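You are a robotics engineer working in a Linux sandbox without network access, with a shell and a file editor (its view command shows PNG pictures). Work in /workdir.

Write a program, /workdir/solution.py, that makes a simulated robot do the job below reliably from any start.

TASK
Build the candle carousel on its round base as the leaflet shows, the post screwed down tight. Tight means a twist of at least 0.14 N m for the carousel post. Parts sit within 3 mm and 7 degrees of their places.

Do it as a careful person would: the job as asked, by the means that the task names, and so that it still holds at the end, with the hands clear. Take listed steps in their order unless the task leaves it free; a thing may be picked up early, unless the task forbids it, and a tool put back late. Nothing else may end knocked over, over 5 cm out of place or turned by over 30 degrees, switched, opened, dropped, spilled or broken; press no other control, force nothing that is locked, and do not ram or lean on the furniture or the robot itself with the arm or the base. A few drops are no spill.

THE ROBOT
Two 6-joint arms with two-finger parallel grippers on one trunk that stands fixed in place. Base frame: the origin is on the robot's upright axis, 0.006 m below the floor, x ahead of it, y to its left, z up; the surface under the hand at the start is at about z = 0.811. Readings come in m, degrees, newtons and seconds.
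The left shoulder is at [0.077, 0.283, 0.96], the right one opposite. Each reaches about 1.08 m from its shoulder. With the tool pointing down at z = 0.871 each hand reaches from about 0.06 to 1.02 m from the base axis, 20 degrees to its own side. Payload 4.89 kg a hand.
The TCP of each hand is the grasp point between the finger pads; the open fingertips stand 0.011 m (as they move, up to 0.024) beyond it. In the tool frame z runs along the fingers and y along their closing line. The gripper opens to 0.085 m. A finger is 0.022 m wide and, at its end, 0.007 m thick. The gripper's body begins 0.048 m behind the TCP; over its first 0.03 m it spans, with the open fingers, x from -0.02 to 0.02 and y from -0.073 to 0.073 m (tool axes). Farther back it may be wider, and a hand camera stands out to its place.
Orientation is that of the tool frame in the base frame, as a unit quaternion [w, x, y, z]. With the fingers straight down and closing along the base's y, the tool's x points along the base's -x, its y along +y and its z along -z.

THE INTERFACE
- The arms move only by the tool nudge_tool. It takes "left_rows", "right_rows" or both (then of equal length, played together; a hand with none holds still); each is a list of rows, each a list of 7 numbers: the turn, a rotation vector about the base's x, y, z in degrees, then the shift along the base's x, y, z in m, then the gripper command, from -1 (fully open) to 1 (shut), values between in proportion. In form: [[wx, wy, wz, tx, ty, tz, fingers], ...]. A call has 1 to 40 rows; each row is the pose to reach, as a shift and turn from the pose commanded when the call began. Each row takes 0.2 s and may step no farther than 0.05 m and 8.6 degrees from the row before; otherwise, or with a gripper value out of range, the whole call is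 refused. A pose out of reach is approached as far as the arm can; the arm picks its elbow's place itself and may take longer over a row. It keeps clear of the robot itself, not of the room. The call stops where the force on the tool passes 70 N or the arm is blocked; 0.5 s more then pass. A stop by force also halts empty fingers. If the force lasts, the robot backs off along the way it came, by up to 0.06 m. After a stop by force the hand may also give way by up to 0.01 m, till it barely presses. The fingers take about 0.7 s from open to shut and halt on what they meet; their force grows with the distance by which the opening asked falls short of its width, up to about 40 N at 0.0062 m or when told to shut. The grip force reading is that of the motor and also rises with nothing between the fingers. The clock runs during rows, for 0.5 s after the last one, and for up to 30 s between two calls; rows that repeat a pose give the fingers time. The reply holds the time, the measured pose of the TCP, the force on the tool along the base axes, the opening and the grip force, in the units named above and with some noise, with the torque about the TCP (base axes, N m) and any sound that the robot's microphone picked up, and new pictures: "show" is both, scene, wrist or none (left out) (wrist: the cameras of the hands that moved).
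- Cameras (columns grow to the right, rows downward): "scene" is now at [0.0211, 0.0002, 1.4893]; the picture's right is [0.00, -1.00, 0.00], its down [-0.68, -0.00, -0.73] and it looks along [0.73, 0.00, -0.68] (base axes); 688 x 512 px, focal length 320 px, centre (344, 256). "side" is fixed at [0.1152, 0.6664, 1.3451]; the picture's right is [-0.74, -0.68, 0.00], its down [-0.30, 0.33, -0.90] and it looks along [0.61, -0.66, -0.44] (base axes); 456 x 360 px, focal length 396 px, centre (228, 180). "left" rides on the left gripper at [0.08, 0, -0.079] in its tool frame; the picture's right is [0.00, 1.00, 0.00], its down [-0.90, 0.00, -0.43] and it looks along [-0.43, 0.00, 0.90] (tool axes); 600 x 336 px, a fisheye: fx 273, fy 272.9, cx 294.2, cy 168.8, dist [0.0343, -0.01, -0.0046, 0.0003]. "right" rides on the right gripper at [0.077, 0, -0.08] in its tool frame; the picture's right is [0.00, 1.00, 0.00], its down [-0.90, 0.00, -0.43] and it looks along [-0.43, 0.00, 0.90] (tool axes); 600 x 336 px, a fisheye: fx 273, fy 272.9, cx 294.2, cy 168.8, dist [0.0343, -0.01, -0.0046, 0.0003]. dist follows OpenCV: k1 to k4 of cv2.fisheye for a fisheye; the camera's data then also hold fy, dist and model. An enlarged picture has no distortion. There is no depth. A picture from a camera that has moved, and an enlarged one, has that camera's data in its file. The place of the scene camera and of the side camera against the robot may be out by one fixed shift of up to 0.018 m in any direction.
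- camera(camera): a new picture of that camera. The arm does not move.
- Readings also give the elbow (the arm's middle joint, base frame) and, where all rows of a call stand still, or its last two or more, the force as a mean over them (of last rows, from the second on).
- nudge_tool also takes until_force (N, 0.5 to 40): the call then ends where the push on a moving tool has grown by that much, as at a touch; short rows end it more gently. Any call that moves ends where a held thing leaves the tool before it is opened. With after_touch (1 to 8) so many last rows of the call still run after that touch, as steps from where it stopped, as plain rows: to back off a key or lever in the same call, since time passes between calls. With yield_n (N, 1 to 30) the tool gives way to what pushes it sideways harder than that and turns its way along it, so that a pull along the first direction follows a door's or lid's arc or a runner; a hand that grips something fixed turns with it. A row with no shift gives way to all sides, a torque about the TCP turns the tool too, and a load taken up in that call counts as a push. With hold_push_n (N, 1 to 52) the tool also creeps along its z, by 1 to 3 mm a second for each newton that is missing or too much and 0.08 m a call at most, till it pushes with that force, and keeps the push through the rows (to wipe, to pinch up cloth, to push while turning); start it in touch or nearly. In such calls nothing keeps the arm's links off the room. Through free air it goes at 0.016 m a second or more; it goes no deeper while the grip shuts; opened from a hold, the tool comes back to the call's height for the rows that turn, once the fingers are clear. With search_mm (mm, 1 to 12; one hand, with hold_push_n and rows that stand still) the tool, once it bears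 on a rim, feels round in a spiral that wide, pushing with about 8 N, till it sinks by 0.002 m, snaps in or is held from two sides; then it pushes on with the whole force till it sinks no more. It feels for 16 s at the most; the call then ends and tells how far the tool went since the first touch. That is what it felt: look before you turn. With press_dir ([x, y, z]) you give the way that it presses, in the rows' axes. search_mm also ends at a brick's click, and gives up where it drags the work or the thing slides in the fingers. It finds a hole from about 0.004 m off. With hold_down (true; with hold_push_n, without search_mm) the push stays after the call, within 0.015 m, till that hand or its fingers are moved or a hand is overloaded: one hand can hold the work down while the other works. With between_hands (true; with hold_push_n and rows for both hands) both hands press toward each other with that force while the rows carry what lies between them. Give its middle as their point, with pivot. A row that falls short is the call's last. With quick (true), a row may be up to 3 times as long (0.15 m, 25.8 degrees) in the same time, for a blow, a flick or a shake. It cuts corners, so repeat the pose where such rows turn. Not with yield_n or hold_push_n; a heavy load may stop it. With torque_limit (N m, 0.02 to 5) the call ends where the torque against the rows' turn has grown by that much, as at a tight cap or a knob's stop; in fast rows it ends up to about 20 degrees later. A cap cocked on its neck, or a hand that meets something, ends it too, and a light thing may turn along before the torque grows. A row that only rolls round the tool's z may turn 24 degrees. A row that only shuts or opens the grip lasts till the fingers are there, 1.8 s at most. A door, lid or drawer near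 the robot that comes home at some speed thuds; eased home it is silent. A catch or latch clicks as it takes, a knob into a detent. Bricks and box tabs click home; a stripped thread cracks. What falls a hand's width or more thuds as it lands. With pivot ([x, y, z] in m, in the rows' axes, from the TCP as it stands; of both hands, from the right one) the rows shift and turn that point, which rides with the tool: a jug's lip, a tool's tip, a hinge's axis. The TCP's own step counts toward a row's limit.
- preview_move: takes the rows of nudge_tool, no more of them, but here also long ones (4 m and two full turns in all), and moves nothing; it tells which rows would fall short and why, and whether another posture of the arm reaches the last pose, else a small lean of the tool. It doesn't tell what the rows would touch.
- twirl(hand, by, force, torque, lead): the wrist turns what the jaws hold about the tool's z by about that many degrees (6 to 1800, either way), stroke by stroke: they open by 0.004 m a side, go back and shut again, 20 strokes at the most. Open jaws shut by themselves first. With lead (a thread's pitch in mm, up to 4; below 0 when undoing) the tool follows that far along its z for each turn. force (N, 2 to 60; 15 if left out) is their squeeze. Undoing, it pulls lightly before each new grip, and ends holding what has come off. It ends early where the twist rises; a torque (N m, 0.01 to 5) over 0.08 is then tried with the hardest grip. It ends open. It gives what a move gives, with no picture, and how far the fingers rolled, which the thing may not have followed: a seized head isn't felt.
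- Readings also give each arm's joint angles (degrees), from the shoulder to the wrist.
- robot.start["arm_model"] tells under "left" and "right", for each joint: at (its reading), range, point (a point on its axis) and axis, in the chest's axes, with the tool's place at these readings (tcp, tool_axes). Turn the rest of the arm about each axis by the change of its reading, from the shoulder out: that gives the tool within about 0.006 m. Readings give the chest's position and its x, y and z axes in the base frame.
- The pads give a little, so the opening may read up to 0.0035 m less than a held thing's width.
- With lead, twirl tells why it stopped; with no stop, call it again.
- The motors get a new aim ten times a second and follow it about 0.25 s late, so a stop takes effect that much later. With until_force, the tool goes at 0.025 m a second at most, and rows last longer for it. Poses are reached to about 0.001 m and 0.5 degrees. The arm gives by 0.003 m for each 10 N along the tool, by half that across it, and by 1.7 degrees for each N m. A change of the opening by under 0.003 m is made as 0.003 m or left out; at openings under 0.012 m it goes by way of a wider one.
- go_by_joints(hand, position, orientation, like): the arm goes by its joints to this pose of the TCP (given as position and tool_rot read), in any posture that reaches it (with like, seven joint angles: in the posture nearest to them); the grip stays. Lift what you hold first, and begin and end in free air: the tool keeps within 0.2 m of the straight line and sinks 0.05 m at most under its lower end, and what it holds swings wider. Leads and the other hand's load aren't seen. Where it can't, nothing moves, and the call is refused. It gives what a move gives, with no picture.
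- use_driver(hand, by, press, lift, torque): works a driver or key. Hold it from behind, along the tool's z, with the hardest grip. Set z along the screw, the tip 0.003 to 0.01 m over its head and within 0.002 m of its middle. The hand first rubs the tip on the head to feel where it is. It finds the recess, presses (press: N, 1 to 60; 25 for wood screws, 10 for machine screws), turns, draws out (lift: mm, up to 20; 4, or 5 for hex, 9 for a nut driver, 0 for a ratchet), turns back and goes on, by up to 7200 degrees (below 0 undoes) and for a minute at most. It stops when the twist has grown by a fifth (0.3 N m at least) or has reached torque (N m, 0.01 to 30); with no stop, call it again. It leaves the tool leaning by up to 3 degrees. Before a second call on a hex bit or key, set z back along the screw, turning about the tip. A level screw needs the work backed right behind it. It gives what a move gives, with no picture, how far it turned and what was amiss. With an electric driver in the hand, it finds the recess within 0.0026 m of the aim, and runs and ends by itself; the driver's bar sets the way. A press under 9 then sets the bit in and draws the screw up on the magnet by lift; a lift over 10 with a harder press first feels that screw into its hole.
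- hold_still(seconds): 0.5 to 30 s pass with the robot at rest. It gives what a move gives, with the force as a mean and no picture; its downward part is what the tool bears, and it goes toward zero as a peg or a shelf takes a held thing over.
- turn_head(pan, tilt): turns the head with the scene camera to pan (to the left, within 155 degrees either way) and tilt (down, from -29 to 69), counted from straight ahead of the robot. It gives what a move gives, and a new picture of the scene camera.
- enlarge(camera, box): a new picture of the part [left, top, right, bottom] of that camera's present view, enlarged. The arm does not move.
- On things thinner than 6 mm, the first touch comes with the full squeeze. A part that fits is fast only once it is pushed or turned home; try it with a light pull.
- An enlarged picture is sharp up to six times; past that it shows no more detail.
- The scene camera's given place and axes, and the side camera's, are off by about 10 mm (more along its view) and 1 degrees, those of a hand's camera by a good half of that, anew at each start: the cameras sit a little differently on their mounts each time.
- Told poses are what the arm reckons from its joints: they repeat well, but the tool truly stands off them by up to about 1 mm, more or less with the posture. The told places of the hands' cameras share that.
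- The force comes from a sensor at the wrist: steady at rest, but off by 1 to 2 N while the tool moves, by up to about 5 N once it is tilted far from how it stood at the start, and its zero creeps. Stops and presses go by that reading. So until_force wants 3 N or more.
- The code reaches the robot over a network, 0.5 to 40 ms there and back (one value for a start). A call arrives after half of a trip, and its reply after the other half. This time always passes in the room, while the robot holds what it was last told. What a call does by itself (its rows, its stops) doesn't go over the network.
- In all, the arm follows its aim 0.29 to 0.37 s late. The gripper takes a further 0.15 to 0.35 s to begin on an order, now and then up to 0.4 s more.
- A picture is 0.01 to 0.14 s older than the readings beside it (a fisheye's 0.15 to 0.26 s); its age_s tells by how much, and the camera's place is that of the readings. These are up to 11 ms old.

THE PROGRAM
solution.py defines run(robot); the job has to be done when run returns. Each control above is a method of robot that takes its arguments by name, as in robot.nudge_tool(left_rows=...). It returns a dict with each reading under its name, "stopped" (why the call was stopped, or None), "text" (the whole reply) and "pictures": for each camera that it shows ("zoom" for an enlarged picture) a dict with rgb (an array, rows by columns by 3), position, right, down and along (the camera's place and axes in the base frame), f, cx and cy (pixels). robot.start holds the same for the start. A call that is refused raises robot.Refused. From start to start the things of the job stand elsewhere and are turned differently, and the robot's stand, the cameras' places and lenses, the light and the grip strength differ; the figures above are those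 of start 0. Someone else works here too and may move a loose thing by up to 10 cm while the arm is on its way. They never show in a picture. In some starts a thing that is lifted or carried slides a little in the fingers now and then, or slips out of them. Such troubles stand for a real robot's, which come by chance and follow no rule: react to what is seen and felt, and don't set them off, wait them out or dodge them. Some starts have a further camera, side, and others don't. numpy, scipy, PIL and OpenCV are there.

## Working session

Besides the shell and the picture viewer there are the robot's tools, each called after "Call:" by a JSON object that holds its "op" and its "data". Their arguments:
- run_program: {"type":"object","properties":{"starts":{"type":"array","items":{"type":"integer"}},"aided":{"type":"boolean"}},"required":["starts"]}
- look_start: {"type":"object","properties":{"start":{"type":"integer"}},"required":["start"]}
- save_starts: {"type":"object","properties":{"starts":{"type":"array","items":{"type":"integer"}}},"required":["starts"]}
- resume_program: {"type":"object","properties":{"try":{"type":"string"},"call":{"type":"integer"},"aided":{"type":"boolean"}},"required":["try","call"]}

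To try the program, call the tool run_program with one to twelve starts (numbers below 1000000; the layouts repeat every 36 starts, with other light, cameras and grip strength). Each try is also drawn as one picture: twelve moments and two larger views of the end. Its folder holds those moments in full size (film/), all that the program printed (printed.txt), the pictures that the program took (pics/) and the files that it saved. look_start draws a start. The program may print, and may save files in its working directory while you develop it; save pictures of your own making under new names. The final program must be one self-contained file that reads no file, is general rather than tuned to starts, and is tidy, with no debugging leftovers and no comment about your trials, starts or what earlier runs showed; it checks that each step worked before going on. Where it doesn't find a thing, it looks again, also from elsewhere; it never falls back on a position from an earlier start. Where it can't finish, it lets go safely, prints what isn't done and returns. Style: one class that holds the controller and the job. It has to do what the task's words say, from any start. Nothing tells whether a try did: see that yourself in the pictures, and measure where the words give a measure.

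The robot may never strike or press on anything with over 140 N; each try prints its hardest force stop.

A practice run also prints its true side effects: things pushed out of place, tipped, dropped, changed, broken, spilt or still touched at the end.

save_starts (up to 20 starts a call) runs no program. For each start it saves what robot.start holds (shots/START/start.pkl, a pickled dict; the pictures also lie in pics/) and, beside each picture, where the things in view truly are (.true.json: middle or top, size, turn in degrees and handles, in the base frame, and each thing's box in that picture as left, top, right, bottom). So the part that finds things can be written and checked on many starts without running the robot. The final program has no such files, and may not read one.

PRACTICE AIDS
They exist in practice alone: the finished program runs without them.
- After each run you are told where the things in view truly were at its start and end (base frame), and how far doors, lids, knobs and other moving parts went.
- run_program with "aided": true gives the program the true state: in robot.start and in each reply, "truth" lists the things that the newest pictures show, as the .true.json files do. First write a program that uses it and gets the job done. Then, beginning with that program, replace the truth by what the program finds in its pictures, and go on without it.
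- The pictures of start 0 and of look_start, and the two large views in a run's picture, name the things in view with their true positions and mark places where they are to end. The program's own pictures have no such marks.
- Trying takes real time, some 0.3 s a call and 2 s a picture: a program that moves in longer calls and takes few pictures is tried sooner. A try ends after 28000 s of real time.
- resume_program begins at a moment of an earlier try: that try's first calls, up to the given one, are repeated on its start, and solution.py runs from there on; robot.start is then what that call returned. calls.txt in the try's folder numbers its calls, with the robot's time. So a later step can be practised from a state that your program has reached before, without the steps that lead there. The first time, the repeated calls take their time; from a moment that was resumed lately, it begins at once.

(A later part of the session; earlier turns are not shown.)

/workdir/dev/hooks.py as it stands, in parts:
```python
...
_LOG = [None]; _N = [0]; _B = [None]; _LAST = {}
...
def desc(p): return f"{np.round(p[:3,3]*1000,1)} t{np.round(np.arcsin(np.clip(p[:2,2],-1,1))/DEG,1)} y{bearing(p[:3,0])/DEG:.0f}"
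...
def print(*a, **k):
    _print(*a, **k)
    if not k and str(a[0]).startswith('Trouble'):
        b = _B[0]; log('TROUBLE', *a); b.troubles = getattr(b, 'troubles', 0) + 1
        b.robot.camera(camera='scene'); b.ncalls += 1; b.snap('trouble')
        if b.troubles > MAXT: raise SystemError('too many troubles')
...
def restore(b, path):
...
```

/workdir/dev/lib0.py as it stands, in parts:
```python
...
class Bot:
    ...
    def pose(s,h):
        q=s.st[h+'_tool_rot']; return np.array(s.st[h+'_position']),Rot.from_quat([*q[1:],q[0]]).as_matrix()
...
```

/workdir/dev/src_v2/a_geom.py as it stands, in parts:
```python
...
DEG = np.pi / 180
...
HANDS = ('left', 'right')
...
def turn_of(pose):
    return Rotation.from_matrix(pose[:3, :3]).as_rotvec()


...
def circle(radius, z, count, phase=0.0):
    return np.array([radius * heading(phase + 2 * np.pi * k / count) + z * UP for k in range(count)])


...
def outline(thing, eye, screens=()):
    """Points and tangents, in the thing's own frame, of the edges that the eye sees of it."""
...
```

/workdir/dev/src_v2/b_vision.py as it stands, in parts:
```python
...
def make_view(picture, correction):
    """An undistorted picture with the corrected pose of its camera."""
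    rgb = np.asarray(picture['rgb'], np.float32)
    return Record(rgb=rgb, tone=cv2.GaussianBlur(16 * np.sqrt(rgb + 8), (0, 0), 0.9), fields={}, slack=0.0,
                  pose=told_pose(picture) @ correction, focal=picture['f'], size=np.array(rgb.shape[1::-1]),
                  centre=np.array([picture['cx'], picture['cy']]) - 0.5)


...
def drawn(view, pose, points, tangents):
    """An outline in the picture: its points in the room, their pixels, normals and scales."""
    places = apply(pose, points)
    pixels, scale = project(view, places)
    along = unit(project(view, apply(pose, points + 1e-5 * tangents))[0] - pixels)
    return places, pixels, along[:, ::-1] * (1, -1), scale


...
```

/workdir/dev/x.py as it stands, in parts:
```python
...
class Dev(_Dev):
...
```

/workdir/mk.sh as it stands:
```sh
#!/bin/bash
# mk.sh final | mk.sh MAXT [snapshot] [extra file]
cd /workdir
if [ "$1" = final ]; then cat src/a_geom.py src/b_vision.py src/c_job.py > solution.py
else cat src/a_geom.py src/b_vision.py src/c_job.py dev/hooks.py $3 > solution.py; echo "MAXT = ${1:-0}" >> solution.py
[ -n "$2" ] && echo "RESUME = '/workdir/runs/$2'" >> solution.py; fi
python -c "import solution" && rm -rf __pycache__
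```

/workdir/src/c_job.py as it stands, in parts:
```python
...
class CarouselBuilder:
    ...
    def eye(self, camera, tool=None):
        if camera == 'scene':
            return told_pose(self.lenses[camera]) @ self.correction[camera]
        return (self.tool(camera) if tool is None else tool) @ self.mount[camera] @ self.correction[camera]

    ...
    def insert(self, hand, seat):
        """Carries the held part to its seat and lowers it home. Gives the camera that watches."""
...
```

```bash
cd /workdir && cat dev/hooks.py; echo ------; cat dev/x.py; echo -----; cat dev/drop.py; ls dev runs | head -150
```

```text
# ======== development hooks (not part of the final program)
import os, time, pickle, traceback
np.set_printoptions(precision=2, suppress=True, linewidth=200)
_LOG = [None]; _N = [0]; _B = [None]; _LAST = {}
def log(*a):
    if _LOG[0] is None: _LOG[0] = open('log.txt', 'w')
    print('%6.1f c%d' % (_B[0].readings['clock'], _B[0].ncalls), *a, file=_LOG[0], flush=True)
def desc(p): return f"{np.round(p[:3,3]*1000,1)} t{np.round(np.arcsin(np.clip(p[:2,2],-1,1))/DEG,1)} y{bearing(p[:3,0])/DEG:.0f}"
def tdesc(p): return f"{np.round(p[:3,3]*1000)} lean {angle_between(-p[:3,2],UP)/DEG:.0f}@{bearing(-p[:3,2])/DEG:.0f} cam@{bearing(p[:3,0])/DEG:.0f}"
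def _overlay(views, things, screens, tag):
    ims = []
    for view in views:
        im = view.rgb.astype(np.uint8).copy()
        for t in things:
            for q in drawn(view, t.pose, *outline(t, view.pose[:3,3], [*screens, *(o for o in things if o is not t)]))[1]:
                cv2.circle(im, tuple(np.int32(np.round(np.clip(q,-99,2000)*8))), 7, (0,255,255), -1, cv2.LINE_AA, 3)
        ims.append(np.pad(im, ((0, max(0,700-im.shape[0])), (0,0), (0,0)))[:max(v.size[1] for v in views)])
    _N[0] += 1
    cv2.imwrite('o%03d_%s.jpg' % (_N[0], tag.replace(' ','')), np.hstack(ims)[:,:,::-1])
    return _N[0]
_fit = fit
def fit(views, things, free, screens):
    p = views[-1].pose
    r = _fit(views, things, free, screens); g = things[0]
    n = _overlay(views, things, screens, g.kind)
    log('     fit o%03d' % n, f"{g.kind} {desc(g.pose)} share {r:.2f} col {shows_colour(views,g,screens):.2f}" + (f" det {g.score:.2f}" if hasattr(g,'score') and g not in _B[0].parts() else '') + (f" slack {np.round((views[-1].pose-p)[:3,3]*1000,1)}" if views[-1].slack else ''))
    return r
_hand_eye = hand_eye
def hand_eye(c, s):
    r = _hand_eye(c, s)
    if len(c) > 3: log('   handeye', r[0][:3,3]*1000, turn_of(r[0])/DEG, 'res %.2f' % (r[2]*1000), desc(r[1]))
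    return r
class Dev(CarouselBuilder):
    ncalls = 0
    def call(self, control, **a):
        self.ncalls += 1
        r = super().call(control, **a)
        extra = [l for l in r['text'].split('\n') if any(w in l for w in ('sound','heard','thud','click','crack','microphone'))]
        if r.get('stopped') and 'as much as was asked' not in r['stopped'] or extra: log('   !', control, r.get('stopped'), extra)
        if control == 'twirl': log('   twirl', r['fingers rolled'], r['strokes'], tdesc(self.tool(a['hand'])))
        return r
    def plan(self, kind):
        t = time.process_time(); p = super().plan(kind)
        log('PLAN', kind, p.hand, 'cost %.2f' % p.cost, 'take', tdesc(p.part.pose @ p.grip.pose), 'cpu %.1f' % (time.process_time()-t)); return p
    def perform(self, task):
        self.snap(''); log('STEP', self.done, task.name)
        return super().perform(task)
    def snap(self, tag):
        if SNAP: pickle.dump(self.state(), open('snap%d.pkl' % self.ncalls, 'wb'))
    def look(self, *a):
        v = super().look(*a); _LAST.setdefault('views', []).append(dict(png=cv2.imencode('.png', v.rgb.astype(np.uint8))[1], pose=v.pose, focal=v.focal, size=v.size, centre=v.centre)); _LAST['views'] = _LAST['views'][-4:]; return v
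    def state(self, skip=()):
        state = {k: v for k, v in vars(self).items() if k not in ('robot', 'readings')}
        def plain(x, memo):
            if isinstance(x, Record):
                if id(x) not in memo:
                    memo[id(x)] = d = {'__rec__': 1}
                    d.update({k: plain(v, memo) for k, v in vars(x).items() if k not in ('shape', 'fields', 'tone', *skip)})
                return memo[id(x)]
            if isinstance(x, list): return [plain(v, memo) for v in x]
            if isinstance(x, dict): return {k: plain(v, memo) for k, v in x.items()}
            if isinstance(x, np.ndarray) and x.ndim == 3 and x.dtype == np.float32: return x.astype(np.uint8)
            return x
        return plain({**state, 'readings': {k: v for k, v in self.readings.items() if k != 'pictures'}, **dict.fromkeys(skip)}, {})
    def best_route(self, hand, goal):
        t = time.process_time(); w, r = super().best_route(hand, goal)
        log('   route', hand, tdesc(goal), 'legs', w and len(w), 'room %.0f' % (r*1000), 'cpu %.1f' % (time.process_time()-t)); return w, r
    def clasp(self, hand, grip):
        try: super().clasp(hand, grip)
        finally: log('  clasp', hand, 'w %.1f of %.1f' % (self.width(hand)*1000, grip.width*1000), self.readings[hand+'_gripper_force'], self.readings[hand+'_wrist_force'])
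    def compare(self, hand, observer, part, carrier):
        before = inverse(self.tool(hand)) @ part.pose
        case = dict(state=self.state(('view', 'lenses')), args=(hand, observer, self.parts().index(part), self.parts().index(carrier))); _LAST['views'] = []; n = self.ncalls
        try: r = super().compare(hand, observer, part, carrier)
        finally: pickle.dump({**case, 'views': _LAST['views'][:2]}, open('cmp%03d.pkl' % n, 'wb'))
        off = min((inverse(carrier.pose @ s) @ part.pose for s in LEAFLET[part.kind].seats), key=lambda o: length(o[:2,3]))
        log('  COMPARE', part.kind, 'held' if self.load[hand] else 'FREE', 'off', desc(off), 'inhand change', desc(inverse(before) @ inverse(self.tool(hand)) @ part.pose))
        return r
    def lower(self, hand, place, entry):
        r = super().lower(hand, place, entry)
        log('  LOWER', self.load[hand].kind, 'bears at %.1f' % (r*1000), desc(inverse(place) @ self.load[hand].pose), self.readings[hand+'_wrist_force'], bool(self.readings['stopped'])); return r
    def moment(self, hand, count=1):
        r = super().moment(hand, count); _LAST.setdefault('m', []).append(r); return r
    def stroke(self, hand, grip):
        _LAST['m'] = []; r = super().stroke(hand, grip); y = ''
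        if 'truth' in self.robot.start:
            self.ncalls += 1; T = {t['name']: t['yaw'] for t in self.robot.camera(camera=hand).get('truth', []) if 'yaw' in t}
            y = (T.get('carousel post', 0) - T.get('carousel base', 0)) % 360, T.get('carousel base')
        log('  TWIST', r, y, self.readings[OTHER[hand]+'_wrist_force']); return r
    def take_stock(self, wanted):
        t = time.process_time(); log('STOCK', wanted and list(wanted)[:1]); super().take_stock(wanted)
        log('STOCK done cpu %.1f' % (time.process_time()-t), {k: self.missing(k) for k in LEAFLET if self.missing(k)}, [(f.kind, desc(f.pose), round(float(f.score),2)) for f in self.furniture if f.kind != 'holder'])
_print = print
def print(*a, **k):
    _print(*a, **k)
    if not k and str(a[0]).startswith('Trouble'):
        b = _B[0]; log('TROUBLE', *a); b.troubles = getattr(b, 'troubles', 0) + 1
        b.robot.camera(camera='scene'); b.ncalls += 1; b.snap('trouble')
        if b.troubles > MAXT: raise SystemError('too many troubles')
SNAP, MAXT, RESUME, YAWS = True, 0, None, False
def restore(b, path):
    def back(x, memo):
        if isinstance(x, dict) and '__rec__' in x:
            if id(x) not in memo:
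                memo[id(x)] = r = Record()
                vars(r).update({k: back(v, memo) for k, v in x.items() if k != '__rec__'})
                if hasattr(r, 'kind'): r.shape = SHAPES[r.kind]
                if hasattr(r, 'focal'):
                    r.rgb = r.rgb.astype(np.float32); r.fields = {}; r.slack = 0; r.tone = cv2.GaussianBlur(16 * np.sqrt(r.rgb + 8), (0, 0), 0.9)
                if hasattr(r, 'seat'): r.seat = next((s for s in LEAFLET[r.kind].seats if np.allclose(s, r.seat, atol=0.002)), r.seat)
            return memo[id(x)]
        if isinstance(x, list): return [back(v, memo) for v in x]
        if isinstance(x, dict): return {k: back(v, memo) for k, v in x.items()}
        return x
    state = back(pickle.load(open(path, 'rb')) if isinstance(path, str) else path, {}); readings = state.pop('readings'); state.pop('troubles', 0); vars(b).update(state)
    return readings
def run(robot):
    t = time.time()
    if RESUME:
        b = Dev.__new__(Dev); b.robot, b.readings = robot, robot.start
        saved = restore(b, RESUME)
        if 'left_position' not in b.readings: b.readings = saved
    else: b = Dev(robot)
    _B[0] = b
    try: b.build()
    except SystemError: print('ABORT')
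    except Exception: print('CRASH'); log(traceback.format_exc())
    finally:
        log('END real %.0f cpu %.0f' % (time.time()-t, time.process_time()), [x.kind for x in b.built]); print(len(b.built), 'built; troubles', getattr(b, 'troubles', 0))
------
_Dev = Dev
class Dev(_Dev):
    def stroke(self, hand, grip):
        self.last = hand, grip; return super().stroke(hand, grip)
    def release(self, hand, opening):
        log('EXTRA')
        for _ in range(3): self.stroke(*self.last)
        hand, grip = self.last; post = self.piece('post').pose
        for _ in range(2):
            self.set_fingers(hand, grip.opening); self.move(hand, post @ spin(STROKE) @ grip.pose, rest=2); z = self.moment(hand, 6); self.clasp(hand, grip); out = []
            for a in np.linspace(STROKE, 0, 11)[1:]:
                self.move(hand, post @ spin(a) @ grip.pose, turn_step=3 * DEG, rest=2); m = self.moment(hand, 3) - z
                T = {t['name']: t['yaw'] for t in self.robot.camera(camera=hand).get('truth', []) if 'yaw' in t}
                out.append((round(float(m), 2), (T.get('carousel post', 0) - T.get('carousel base', 0)) % 360))
            log('UNDO', out)
        for _ in range(3):
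            self.set_fingers(hand, grip.opening); self.move(hand, post @ grip.pose, rest=2); z = self.moment(hand, 6); self.clasp(hand, grip); out = []
            for a in np.linspace(0, STROKE, 11)[1:]:
                self.move(hand, post @ spin(a) @ grip.pose, turn_step=3 * DEG, rest=2); m = self.moment(hand, 1) - z
                T = {t['name']: t['yaw'] for t in self.robot.camera(camera=hand).get('truth', []) if 'yaw' in t}
                out.append((round(float(m), 2), (T.get('carousel post', 0) - T.get('carousel base', 0)) % 360))
            log('REDO', out)
        raise SystemError
-----
# practice only: lets go of held parts on the way, to exercise the recovery
DROP_P = {'post': 0.25, 'platform': 0.4, 'tree': 0.4, 'sleeve': 0.5, 'candle': 0.35, 'fan wheel': 0.7}
_Dev = Dev
class Dev(_Dev):
    drop_in = None; dropped = -1
    def clasp(self, hand, grip):
        super().clasp(hand, grip)
        rng = _LAST.setdefault('rng', np.random.default_rng(int(abs(self.robot.start['left_position'][1]) * 1e4) + self.ncalls))
        kinds = self.tasks()[self.done].kinds; self.drop_in = None
        if kinds and self.dropped < self.done and rng.random() < DROP_P[kinds[0]]: self.drop_in = int(rng.integers(3, 19))
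        self.dropped = self.done
    def call(self, control, **a):
        for hand in HANDS:
            rows = a.get(hand + '_rows')
            if rows and self.load[hand] and self.drop_in is not None:
                if self.drop_in < len(rows):
                    k = self.drop_in; self.drop_in = None; o = 1 - 2 * (self.width(hand) + 0.008) / FULL_OPENING
                    rows = (rows + rows[-1:] * 3)[:k + 3]
                    super().call(control, **{hand + '_rows': [r[:6] + [o if i >= k else r[6]] for i, r in enumerate(rows)]})
                    r = super().call(control, **{hand + '_rows': [[0] * 6 + [1]] * 5}, show='scene')
                    log('DROP', self.load[hand].kind, 'from', desc(self.load[hand].pose), '->', [(t['centre'], t.get('tilt')) for t in r.get('truth', []) if self.load[hand].kind in t['name'] and 'centre' in t and 'leaflet' not in t['name'] and 'block' not in t['name']])
                    r['stopped'] = 'test drop'; return r
                self.drop_in -= len(rows)
        return super().call(control, **a)
dev:
a.png
all.txt
b.png
b1.py
c.png
c1.py
d2.py
drop.py
dry.py
e1.py
e2.py
e3.py
e4.py
e5.py
e6.py
e7.py
ed.py
f1.py
fix0.pkl
hooks.py
lg.sh
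lib0.py
lib1.py
ls.py
ls2.py
m0.png
m1.png
m1.py
m2.png
m2.py
m3.py
mont.py
off.py
seg.sh
sh.py
src_v1
src_v2
st.py
t1.py
t2.py
t3.py
t4.py
t5.py
t6.py
v.py
v1.py
v2.py
v3.py
x.py

runs:
003_start0
004_start0
005_start0
006_start0
007_start13
007_start14
007_start16
007_start19
007_start2
007_start3
007_start33
007_start6
008_start0
009_start0
010_start0
011_start0
012_start0
013_start0
013_start1
014_start0
014_start1
015_start1
016_start1
017_start1
018_start39
018_start49
018_start50
018_start52
018_start55
018_start62
019_start49
019_start50
019_start52
019_start55
020_start50
021_start38
021_start42
021_start61
021_start66
021_start69
021_start75
021_start91
021_start98
022_start91
023_start40
023_start41
023_start43
023_start44
023_start45
023_start46
023_start47
023_start48
024_start15
024_start17
024_start18
024_start20
024_start21
024_start22
025_start22
```

```bash
cd /workdir && cat runs/025_start22/log.txt | cut -c1-200; ls runs/025_start22 runs/025_start22/pics | head -60; tail -25 runs/025_start22/calls.txt | cut -c1-200; for f in runs/025_start22/pics/*.json; do echo $f; head -c 500 $f | tr -d '\n '; echo; done 2>/dev/null | grep -v true | head -40
```

```text
 318.4 c132 STEP 3 tighten the post
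 318.4 c132    route left [ 400.  450. 1200.] lean 0@-90 cam@180 legs 1 room 38 cpu 0.1
 327.4 c135    route right [ 676. -147.  930.] lean 15@-103 cam@-103 legs 1 room 38 cpu 0.0
 329.6 c137      fit o001 base [646.1 -66.2 798.8] t[-0.   0.1] y77 share 0.78 col 0.90
 337.8 c141   clasp right w 19.5 of 23.3 24.0 [0.4, -1.3, 0.9]
 339.3 c142    route left [664.  -9. 913.] lean 40@73 cam@72 legs 1 room 38 cpu 0.1
 344.1 c144      fit o002 base [644.5 -67.5 799.3] t[0.4 0.2] y77 share 0.26 col 0.42
 344.1 c146      fit o003 base [642.7 -72.7 797. ] t[ 0.3 -0.1] y78 share 0.24 col 0.41
 344.1 c146 TROUBLE Trouble: the post is not where it was.
 344.1 c147 EXTRA
 344.1 c147 Traceback (most recent call last):
  File "solution.py", line 1650, in run
    try: b.build()
         ~~~~~~~^^
  File "solution.py", line 1501, in build
    self.let_go()
    ~~~~~~~~~~~^^
  File "solution.py", line 1263, in let_go
    self.release(hand, min(max(self.opening[hand], self.width(hand) + 0.013), FULL_OPENING))
    ~~~~~~~~~~~~^^^^^^^^^^^^^^^^^^^^^^^^^^^^^^^^^^^^^^^^^^^^^^^^^^^^^^^^^^^^^^^^^^^^^^^^^^^^
  File "solution.py", line 1661, in release
    for _ in range(3): self.stroke(*self.last)
                                    ^^^^^^^^^
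AttributeError: 'Dev' object has no attribute 'last'. Did you mean: 'clasp'?

 344.1 c147 END real 27 cpu 4 ['base', 'post']
runs/025_start22:
calls.txt
film
film.png
log.txt
o001_base.jpg
o002_base.jpg
o003_base.jpg
pics
printed.txt
snap132.pkl
snap147.pkl
solution.py

runs/025_start22/pics:
158_zoom.json
158_zoom.png
163_zoom.json
163_zoom.png
171_zoom.json
171_zoom.png
172_zoom.json
172_zoom.png
173_zoom.json
173_zoom.png
174_scene.json
174_scene.png
123 237.6 s enlarge
124 238.8 s nudge_tool
125 242.5 s nudge_tool
126 244.2 s nudge_tool
127 245.7 s nudge_tool
128 249.0 s nudge_tool
129 314.3 s twirl
130 315.8 s nudge_tool
131 318.3 s nudge_tool
132 318.4 s enlarge
133 324.1 s nudge_tool
134 325.7 s nudge_tool
135 327.4 s nudge_tool
136 329.6 s nudge_tool
137 329.6 s enlarge
138 330.7 s nudge_tool
139 334.4 s nudge_tool
140 336.1 s nudge_tool
141 337.8 s nudge_tool
142 339.3 s nudge_tool
143 344.1 s nudge_tool
144 344.1 s enlarge
145 344.4 s enlarge
146 345.4 s enlarge
147 345.7 s camera
runs/025_start22/pics/158_zoom.json
{"position":[0.7102,-0.0218,1.1594],"right":[0.5677,-0.8232,-0.0062],"down":[-0.7402,-0.5139,0.4338],"along":[-0.3602,-0.2417,-0.901],"f":882.1,"cx":283.2,"cy":521.7,"age_s":0.209}
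runs/025_start22/pics/163_zoom.json
{"position":[0.6546,-0.2384,0.9875],"right":[-0.9755,0.2201,0.001],"down":[0.1693,0.7474,0.6424],"along":[0.1407,0.6269,-0.7664],"f":602.0,"cx":157.8,"cy":297.9,"age_s":0.244}
runs/025_start22/pics/171_zoom.json
{"position":[0.6963,0.0962,0.9242],"right":[0.9547,-0.2976,-0.0019],"down":[-0.1207,-0.393,0.9116],"along":[-0.2721,-0.8701,-0.411],"f":428.7,"cx":294.0,"cy":428.6,"age_s":0.211}
runs/025_start22/pics/172_zoom.json
{"position":[0.6964,0.0963,0.9243],"right":[0.9548,-0.2972,-0.0017],"down":[-0.1207,-0.3929,0.9116],"along":[-0.2717,-0.8703,-0.411],"f":139.9,"cx":299.8,"cy":299.8,"age_s":0.216}
runs/025_start22/pics/173_zoom.json
{"position":[0.6964,0.0963,0.9243],"right":[0.9548,-0.2972,-0.0017],"down":[-0.1207,-0.393,0.9116],"along":[-0.2717,-0.8702,-0.4111],"f":432.5,"cx":296.6,"cy":429.2,"age_s":0.227}
runs/025_start22/pics/174_scene.json
{"position":[0.0207,-0.0146,1.4905],"right":[-0.1356,-0.9908,0.0],"down":[-0.668,0.0915,-0.7385],"along":[0.7317,-0.1002,-0.6742],"f":273.1,"cx":344.0,"cy":256.0,"age_s":0.032}
```

```bash
cd /workdir && python -c "
import cv2,numpy as np
a=[cv2.imread('runs/025_start22/'+n) for n in ('o002_base.jpg','pics/172_zoom.png','o001_base.jpg')]
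print([x.shape for x in a])
H=max(x.shape[0] for x in a)
cv2.imwrite('dev/a.png',np.hstack([np.pad(x,((0,H-x.shape[0]),(0,0),(0,0))) for x in a]))
"
```

```text
[(600, 600, 3), (600, 600, 3), (600, 600, 3)]
```

View /workdir/dev/a.png

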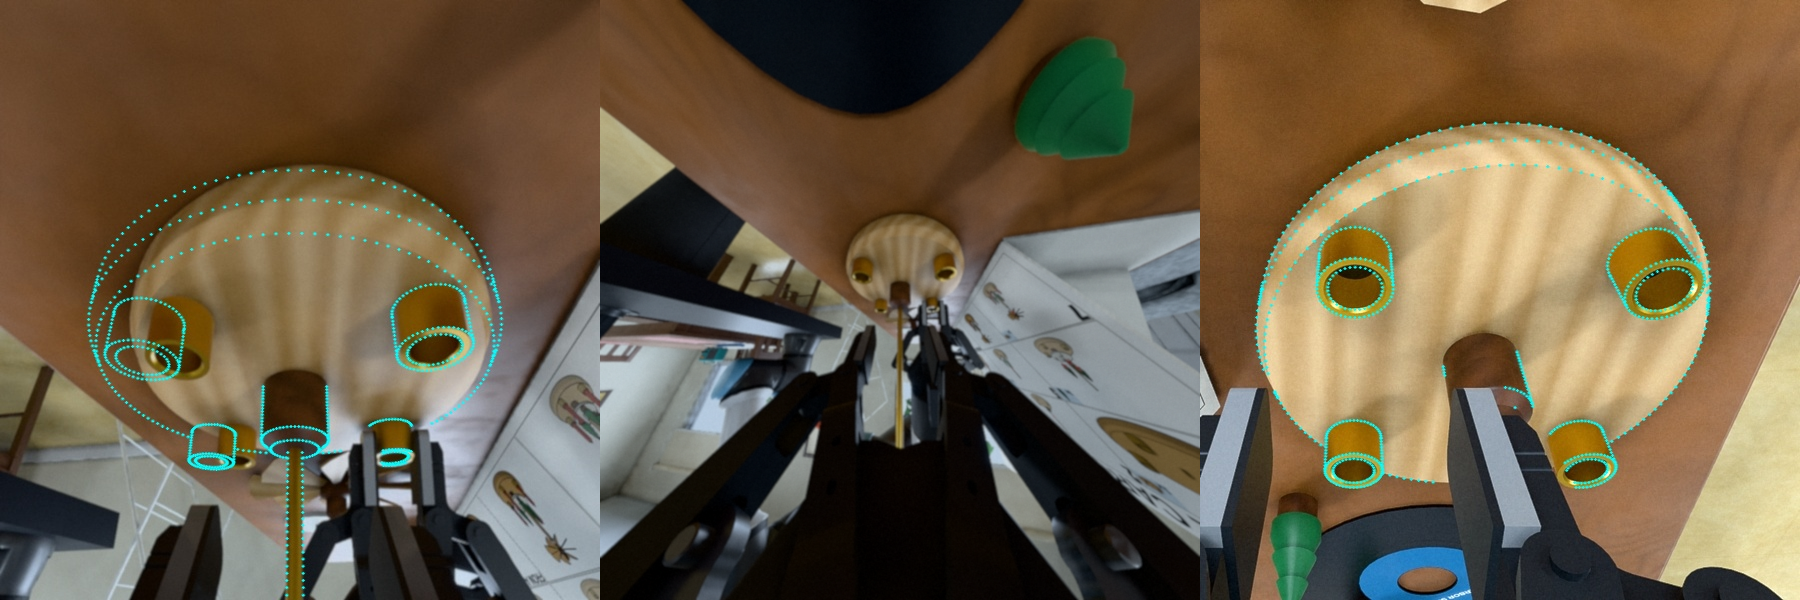

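```bash
cd /workdir && ls runs/025_start22/film; cat runs/025_start22/printed.txt; python -c "
import cv2,numpy as np,glob
fs=sorted(glob.glob('runs/025_start22/film/*.png'))
print([ (f,cv2.imread(f).shape) for f in fs[-3:]])
"
```

```text
00_0s.png
01_18s.png
02_33s.png
03_56s.png
04_69s.png
05_88s.png
06_100s.png
07_146s.png
08_188s.png
09_223s.png
10_314s.png
11_346s.png
Trouble: the post is not where it was.
CRASH
2 built; troubles 1
[('runs/025_start22/film/09_223s.png', (400, 640, 3)), ('runs/025_start22/film/10_314s.png', (400, 640, 3)), ('runs/025_start22/film/11_346s.png', (400, 640, 3))]
```

View /workdir/runs/025_start22/film.png

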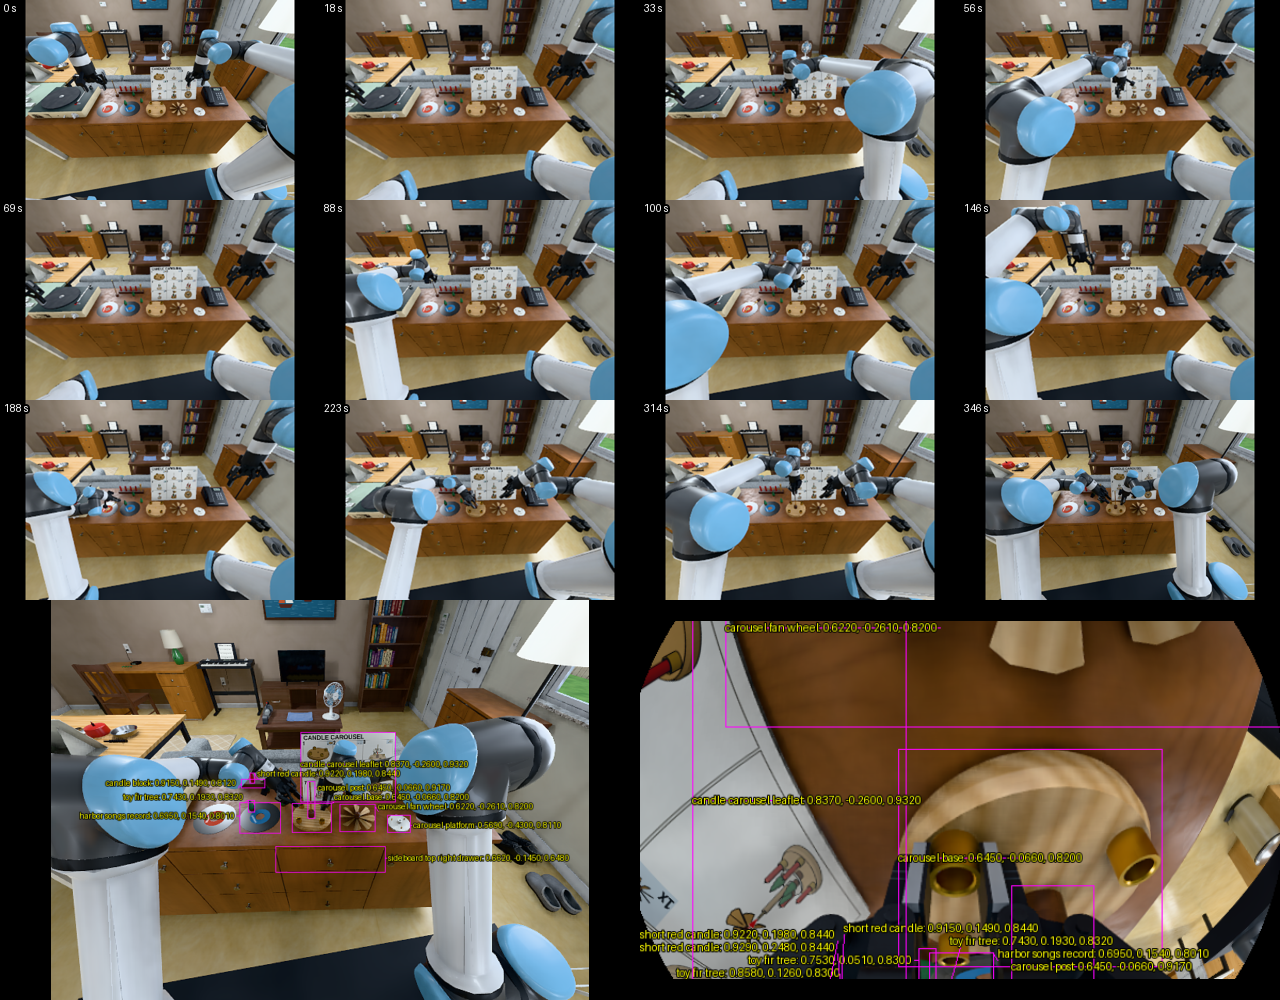

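```bash
cd /workdir && cat > solution.py <<'E'
import pickle
def run(robot):
    out=[robot.camera(camera='left')['pictures']['left']]
    for box in ([160,0,440,220],[200,60,400,200],[230,70,370,200],[170,70,260,160],[340,70,430,160],[120,0,480,240]):
        r=robot.enlarge(camera='left',box=box); p=r['pictures']['zoom']; out.append(p); print(box,p['rgb'].shape,{k:v for k,v in p.items() if k!='rgb'}, r['text'][:300])
    pickle.dump(out,open('z.pkl','wb'))
E
```

```text
(no output)
```

Call:
{"op": "resume_program", "data": {"try": "025_start22", "call": 143}}

```text
start 22: the program ran to its end; ended at 344 s after 7 calls; force stops 0; side effects: cc base is still touched; picture: runs/026_start22/film.png
truly, at the start (base frame, m): carousel base middle [0.646, -0.068, 0.82], turned -100.0 degrees; carousel platform middle [0.569, -0.43, 0.811], turned 24.0 degrees; toy fir tree middle [0.743, 0.193, 0.832], turned 91.0 degrees; toy fir tree middle [0.858, 0.126, 0.83], turned -92.0 degrees; toy fir tree middle [0.753, 0.051, 0.83], turned -90.0 degrees; carousel sleeve middle [0.901, 0.05, 0.855], turned -98.0 degrees; carousel fan wheel middle [0.622, -0.261, 0.82], turned -104.0 degrees; short red candle middle [0.929, 0.248, 0.844], turned -98.0 degrees; short red candle middle [0.922, 0.198, 0.844], turned -98.0 degrees; short red candle middle [0.915, 0.149, 0.844], turned -98.0 degrees; short red candle middle [0.908, 0.099, 0.844], turned -98.0 degrees; carousel post middle [0.875, 0.284, 0.892], turned -86.0 degrees; candle carousel leaflet middle [0.837, -0.26, 0.932], turned -96.0 degrees; handset middle [0.701, -0.564, 0.865], turned -97.0 degrees; slow waltzes record middle [0.715, 0.347, 0.801], turned -7.0 degrees; harbor songs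 record middle [0.695, 0.154, 0.801], turned 25.0 degrees
truly, at the end (base frame, m): carousel base middle [0.645, -0.066, 0.82], turned -103.0 degrees; carousel platform middle [0.569, -0.43, 0.811], turned 24.0 degrees; toy fir tree middle [0.743, 0.193, 0.832], turned 91.0 degrees; toy fir tree middle [0.858, 0.126, 0.83], turned -92.0 degrees; toy fir tree middle [0.753, 0.051, 0.83], turned -90.0 degrees; carousel sleeve middle [0.901, 0.05, 0.855], turned -98.0 degrees; carousel fan wheel middle [0.622, -0.261, 0.82], turned -104.0 degrees; short red candle middle [0.929, 0.248, 0.844], turned -98.0 degrees; short red candle middle [0.922, 0.198, 0.844], turned -98.0 degrees; short red candle middle [0.915, 0.149, 0.844], turned -98.0 degrees; short red candle middle [0.908, 0.099, 0.844], turned -98.0 degrees; carousel post middle [0.645, -0.066, 0.917], turned 92.0 degrees; harbor songs record middle [0.695, 0.154, 0.801], turned 25.0 degrees; candle carousel leaflet middle [0.837, -0.26, 0.932], turned -96.0 degrees; sideboard top right drawer middle [0.662, -0.145, 0.648], slid to 0.0 (shut 0.0, open 0.29); candle block middle [0.915, 0.149, 0.812], turned -98.0 degrees
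truly, parts that move: sideboard top right drawer slides from 0 (shut) to 290 (open) mm: 0 at the start, 0 to 0 on the way, 0 at the end; record player volume knob turns from 0 (shut) to 200 (open) degrees: 0 at the start, 0 to 0 on the way, 0 at the end
[160, 0, 440, 220] (600, 600, 3) {'position': array([0.6962, 0.0962, 0.9241]), 'right': array([ 0.9547, -0.2976, -0.0021]), 'down': array([-0.1205, -0.3927,  0.9117]), 'along': array([-0.2722, -0.8701, -0.4108]), 'f': 464.9, 'cx': 284.6, 'cy': 434.0, 'age_s': 0.207} 1.70 times; it has an f, cx and cy of its own
[200, 60, 400, 200] (600, 600, 3) {'position': array([0.6963, 0.0962, 0.9241]), 'right': array([ 0.9547, -0.2976, -0.002 ]), 'down': array([-0.1205, -0.3927,  0.9117]), 'along': array([-0.2722, -0.8702, -0.4108]), 'f': 745.2, 'cx': 280.9, 'cy': 419.2, 'age_s': 0.237} 2.73 times; it has an f, cx and cy of its own
[230, 70, 370, 200] (600, 600, 3) {'position': array([0.6963, 0.0962, 0.9241]), 'right': array([ 0.9547, -0.2975, -0.002 ]), 'down': array([-0.1205, -0.3927,  0.9117]), 'along': array([-0.2721, -0.8702, -0.4108]), 'f': 1099.0, 'cx': 273.9, 'cy': 447.7, 'age_s': 0.234} 4.03 times; it has an f, cx and cy of its own
[170, 70, 260, 160] (600, 600, 3) {'position': array([0.6963, 0.0963, 0.9241]), 'right': array([ 0.9547, -0.2975, -0.002 ]), 'down': array([-0.1205, -0.3927,  0.9117]), 'along': array([-0.2721, -0.8702, -0.4108]), 'f': 1571.4, 'cx': 797.6, 'cy': 643.1, 'age_s': 0.23} 5.76 times; it has an f, cx and cy of its own
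[340, 70, 430, 160] (600, 600, 3) {'position': array([0.6963, 0.0963, 0.9241]), 'right': array([ 0.9547, -0.2975, -0.002 ]), 'down': array([-0.1205, -0.3927,  0.9117]), 'along': array([-0.272 , -0.8702, -0.4108]), 'f': 1523.1, 'cx': -257.9, 'cy': 636.7, 'age_s': 0.227} 5.58 times; it has an f, cx and cy of its own
[120, 0, 480, 240] (600, 600, 3) {'position': array([0.6963, 0.0963, 0.9241]), 'right': array([ 0.9547, -0.2974, -0.002 ]), 'down': array([-0.1205, -0.3927,  0.9117]), 'along': array([-0.272 , -0.8702, -0.4108]), 'f': 334.6, 'cx': 286.1, 'cy': 390.1, 'age_s': 0.223} 1.23 times; it has an f, cx and cy of its own
```

```bash
cd /workdir && cat > dev/z.py <<'E'
import pickle,cv2,numpy as np
P=pickle.load(open('runs/026_start22/z.pkl','rb'))
print({k:v for k,v in P[0].items() if k!='rgb'})
F=480; W,H=600,450
u,v=np.meshgrid((np.arange(W)-300)/F,(np.arange(H)-350)/F)
ims=[]
for i,p in enumerate(P):
    if i==0:
        r=np.hypot(u,v)+1e-9; t=np.arctan(r); k=p['dist']; td=t*(1+k[0]*t**2+k[1]*t**4+k[2]*t**6+k[3]*t**8)
        mx,my=p['f']*td*u/r+p['cx']-.5,p['f']*td*v/r+p['cy']-.5
    else: mx,my=p['f']*u+p['cx']-.5,p['f']*v+p['cy']-.5
    im=cv2.remap(np.ascontiguousarray(p['rgb'][:,:,::-1]),mx.astype('f4'),my.astype('f4'),cv2.INTER_LINEAR)
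    ims.append(im)
ims[4]=np.maximum(ims[4],ims[5]); del ims[5]
for im in ims:
    for x in range(0,W,100): cv2.line(im,(x,0),(x,H),(0,255,0),1)
    for y in range(50,H,100): cv2.line(im,(0,y),(W,y),(0,255,0),1)
cv2.imwrite('dev/a.png',np.vstack([np.hstack(ims[:3]),np.hstack(ims[3:])]))
E
python dev/z.py
```

```text
{'position': array([0.6962, 0.0962, 0.9241]), 'right': array([ 0.9547, -0.2977, -0.0021]), 'down': array([-0.1205, -0.3928,  0.9117]), 'along': array([-0.2723, -0.8701, -0.4108]), 'f': 273.0, 'cx': 294.2, 'cy': 168.8, 'fy': 272.9, 'dist': array([ 0.0343, -0.01  , -0.0046,  0.0003]), 'model': 'fisheye', 'age_s': 0.211}
```

View /workdir/dev/a.png

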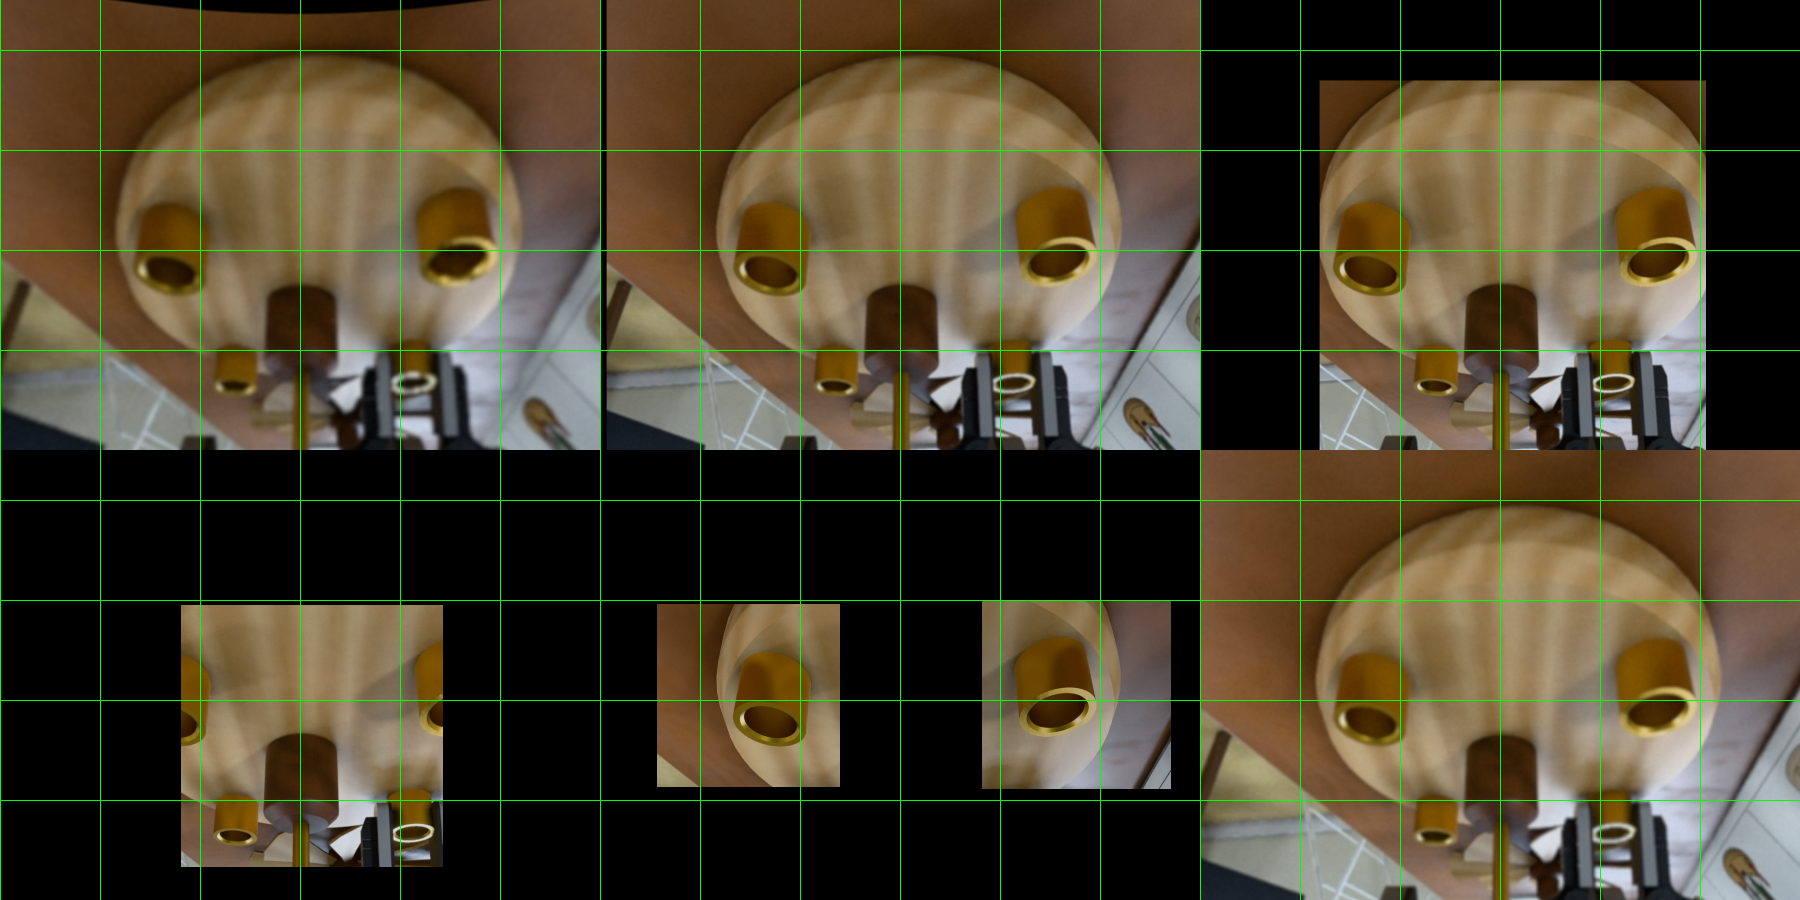

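```bash
cd /workdir && ./mk.sh 0 && cat > dev/z2.py <<'E'
import sys; sys.path.insert(0,'.')
from solution import *
import solution as S
P=pickle.load(open('runs/026_start22/z.pkl','rb'))
b=Dev.__new__(Dev); b.readings=restore(b,'runs/025_start22/snap147.pkl'); S._B[0]=b; S._LOG[0]=sys.stdout
for h in HANDS: print(h,b.correction[h][:3,3]*1000,turn_of(b.correction[h])/DEG)
ims=[]
for c in (np.eye(4),b.correction['left']):
    v=make_view(P[1],c); im=v.rgb.astype(np.uint8).copy()
    for t in b.built:
        for q in drawn(v,t.pose,*outline(t,v.pose[:3,3],[]))[1]: cv2.circle(im,tuple(np.int32(q)),1,(0,255,255),-1)
    ims.append(im)
print([desc(t.pose) for t in b.built])
cv2.imwrite('dev/a.png',np.hstack(ims)[:,:,::-1])
E
python dev/z2.py; grep -n "handeye" runs/024_start22/log.txt; grep -n -A14 "tighten the post" runs/024_start22/log.txt | cut -c1-170
```

```text
left [-1.01 -1.74  9.26] [ 0.35  0.09 -0.33]
right [-1.23 -0.29  6.07] [ 0.38  0.3  -0.12]
['[646.1 -66.2 798.8] t[-0.   0.1] y77', '[646.1 -66.1 822.8] t[-0.   0.1] y-137']
33:  38.2 c30    handeye [-1.23 -0.29  6.07] [ 0.38  0.3  -0.12] res 0.37 [646.  -68.1 798.3] t[0.1 0.1] y80
48:  59.6 c40    handeye [-1.01 -1.74  9.26] [ 0.35  0.09 -0.33] res 0.29 [646.  -68.4 799.2] t[0.1 0.1] y80
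133: 318.3 c132 STEP 3 tighten the post
134- 322.2 c133    route right [ 621. -174.  924.] lean 28@-103 cam@-103 legs 1 room 38 cpu 0.0
135- 324.3 c135      fit o084 base [645.9 -66.3 798.5] t[0.  0.1] y77 share 0.77 col 0.92
136- 342.5 c147    route left [664.  -9. 913.] lean 40@73 cam@73 legs 2 room 27 cpu 0.1
137- 346.3 c149      fit o085 base [645.1 -66.8 797.8] t[ 0.  -0.2] y77 share 0.54 col 0.47
138- 346.3 c151      fit o086 base [645.1 -66.7 797.8] t[ 0.1 -0.2] y77 share 0.52 col 0.49
139- 362.5 c159   clasp left w 28.1 of 27.8 23.7 [-0.6, 1.7, 1.3]
140- 380.9 c171   TWIST [ 0.02 -0.02  0.01 -0.05  0.02  0.01 -0.02  0.02  0.06  0.02] (137.0, -102.0) [-3.2, -4.3, 13.9]
141- 389.1 c176   clasp left w 27.7 of 27.8 23.9 [-0.2, -0.7, 0.7]
142- 407.5 c188   TWIST [-0.03  0.04  0.1   0.13  0.16  0.1   0.02  0.03  0.18  0.19] (107.0, -104.0) [-4.8, -4.0, 14.7]
143- 415.8 c193   clasp left w 28.1 of 27.8 23.8 [4.2, 0.5, 0.9]
144- 423.5 c198    ! nudge_tool stopped in row 3 (right hand): the force on the tool passed its limit at 70 N (the readings are from after the stop); the commanded pose i
145- 434.1 c205   TWIST [ 0.05  0.11  0.17  0.16 -0.22  0.26  0.2   0.13  0.11  0.09] (101.0, -106.0) [-1.1, 0.7, 4.1]
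146- 439.1 c207 STEP 4 fit platform 1 of 1
147- 439.1 c207 PLAN platform right cost 1.91 take [ 567. -422.  831.] lean 45@109 cam@109 cpu 0.4
```

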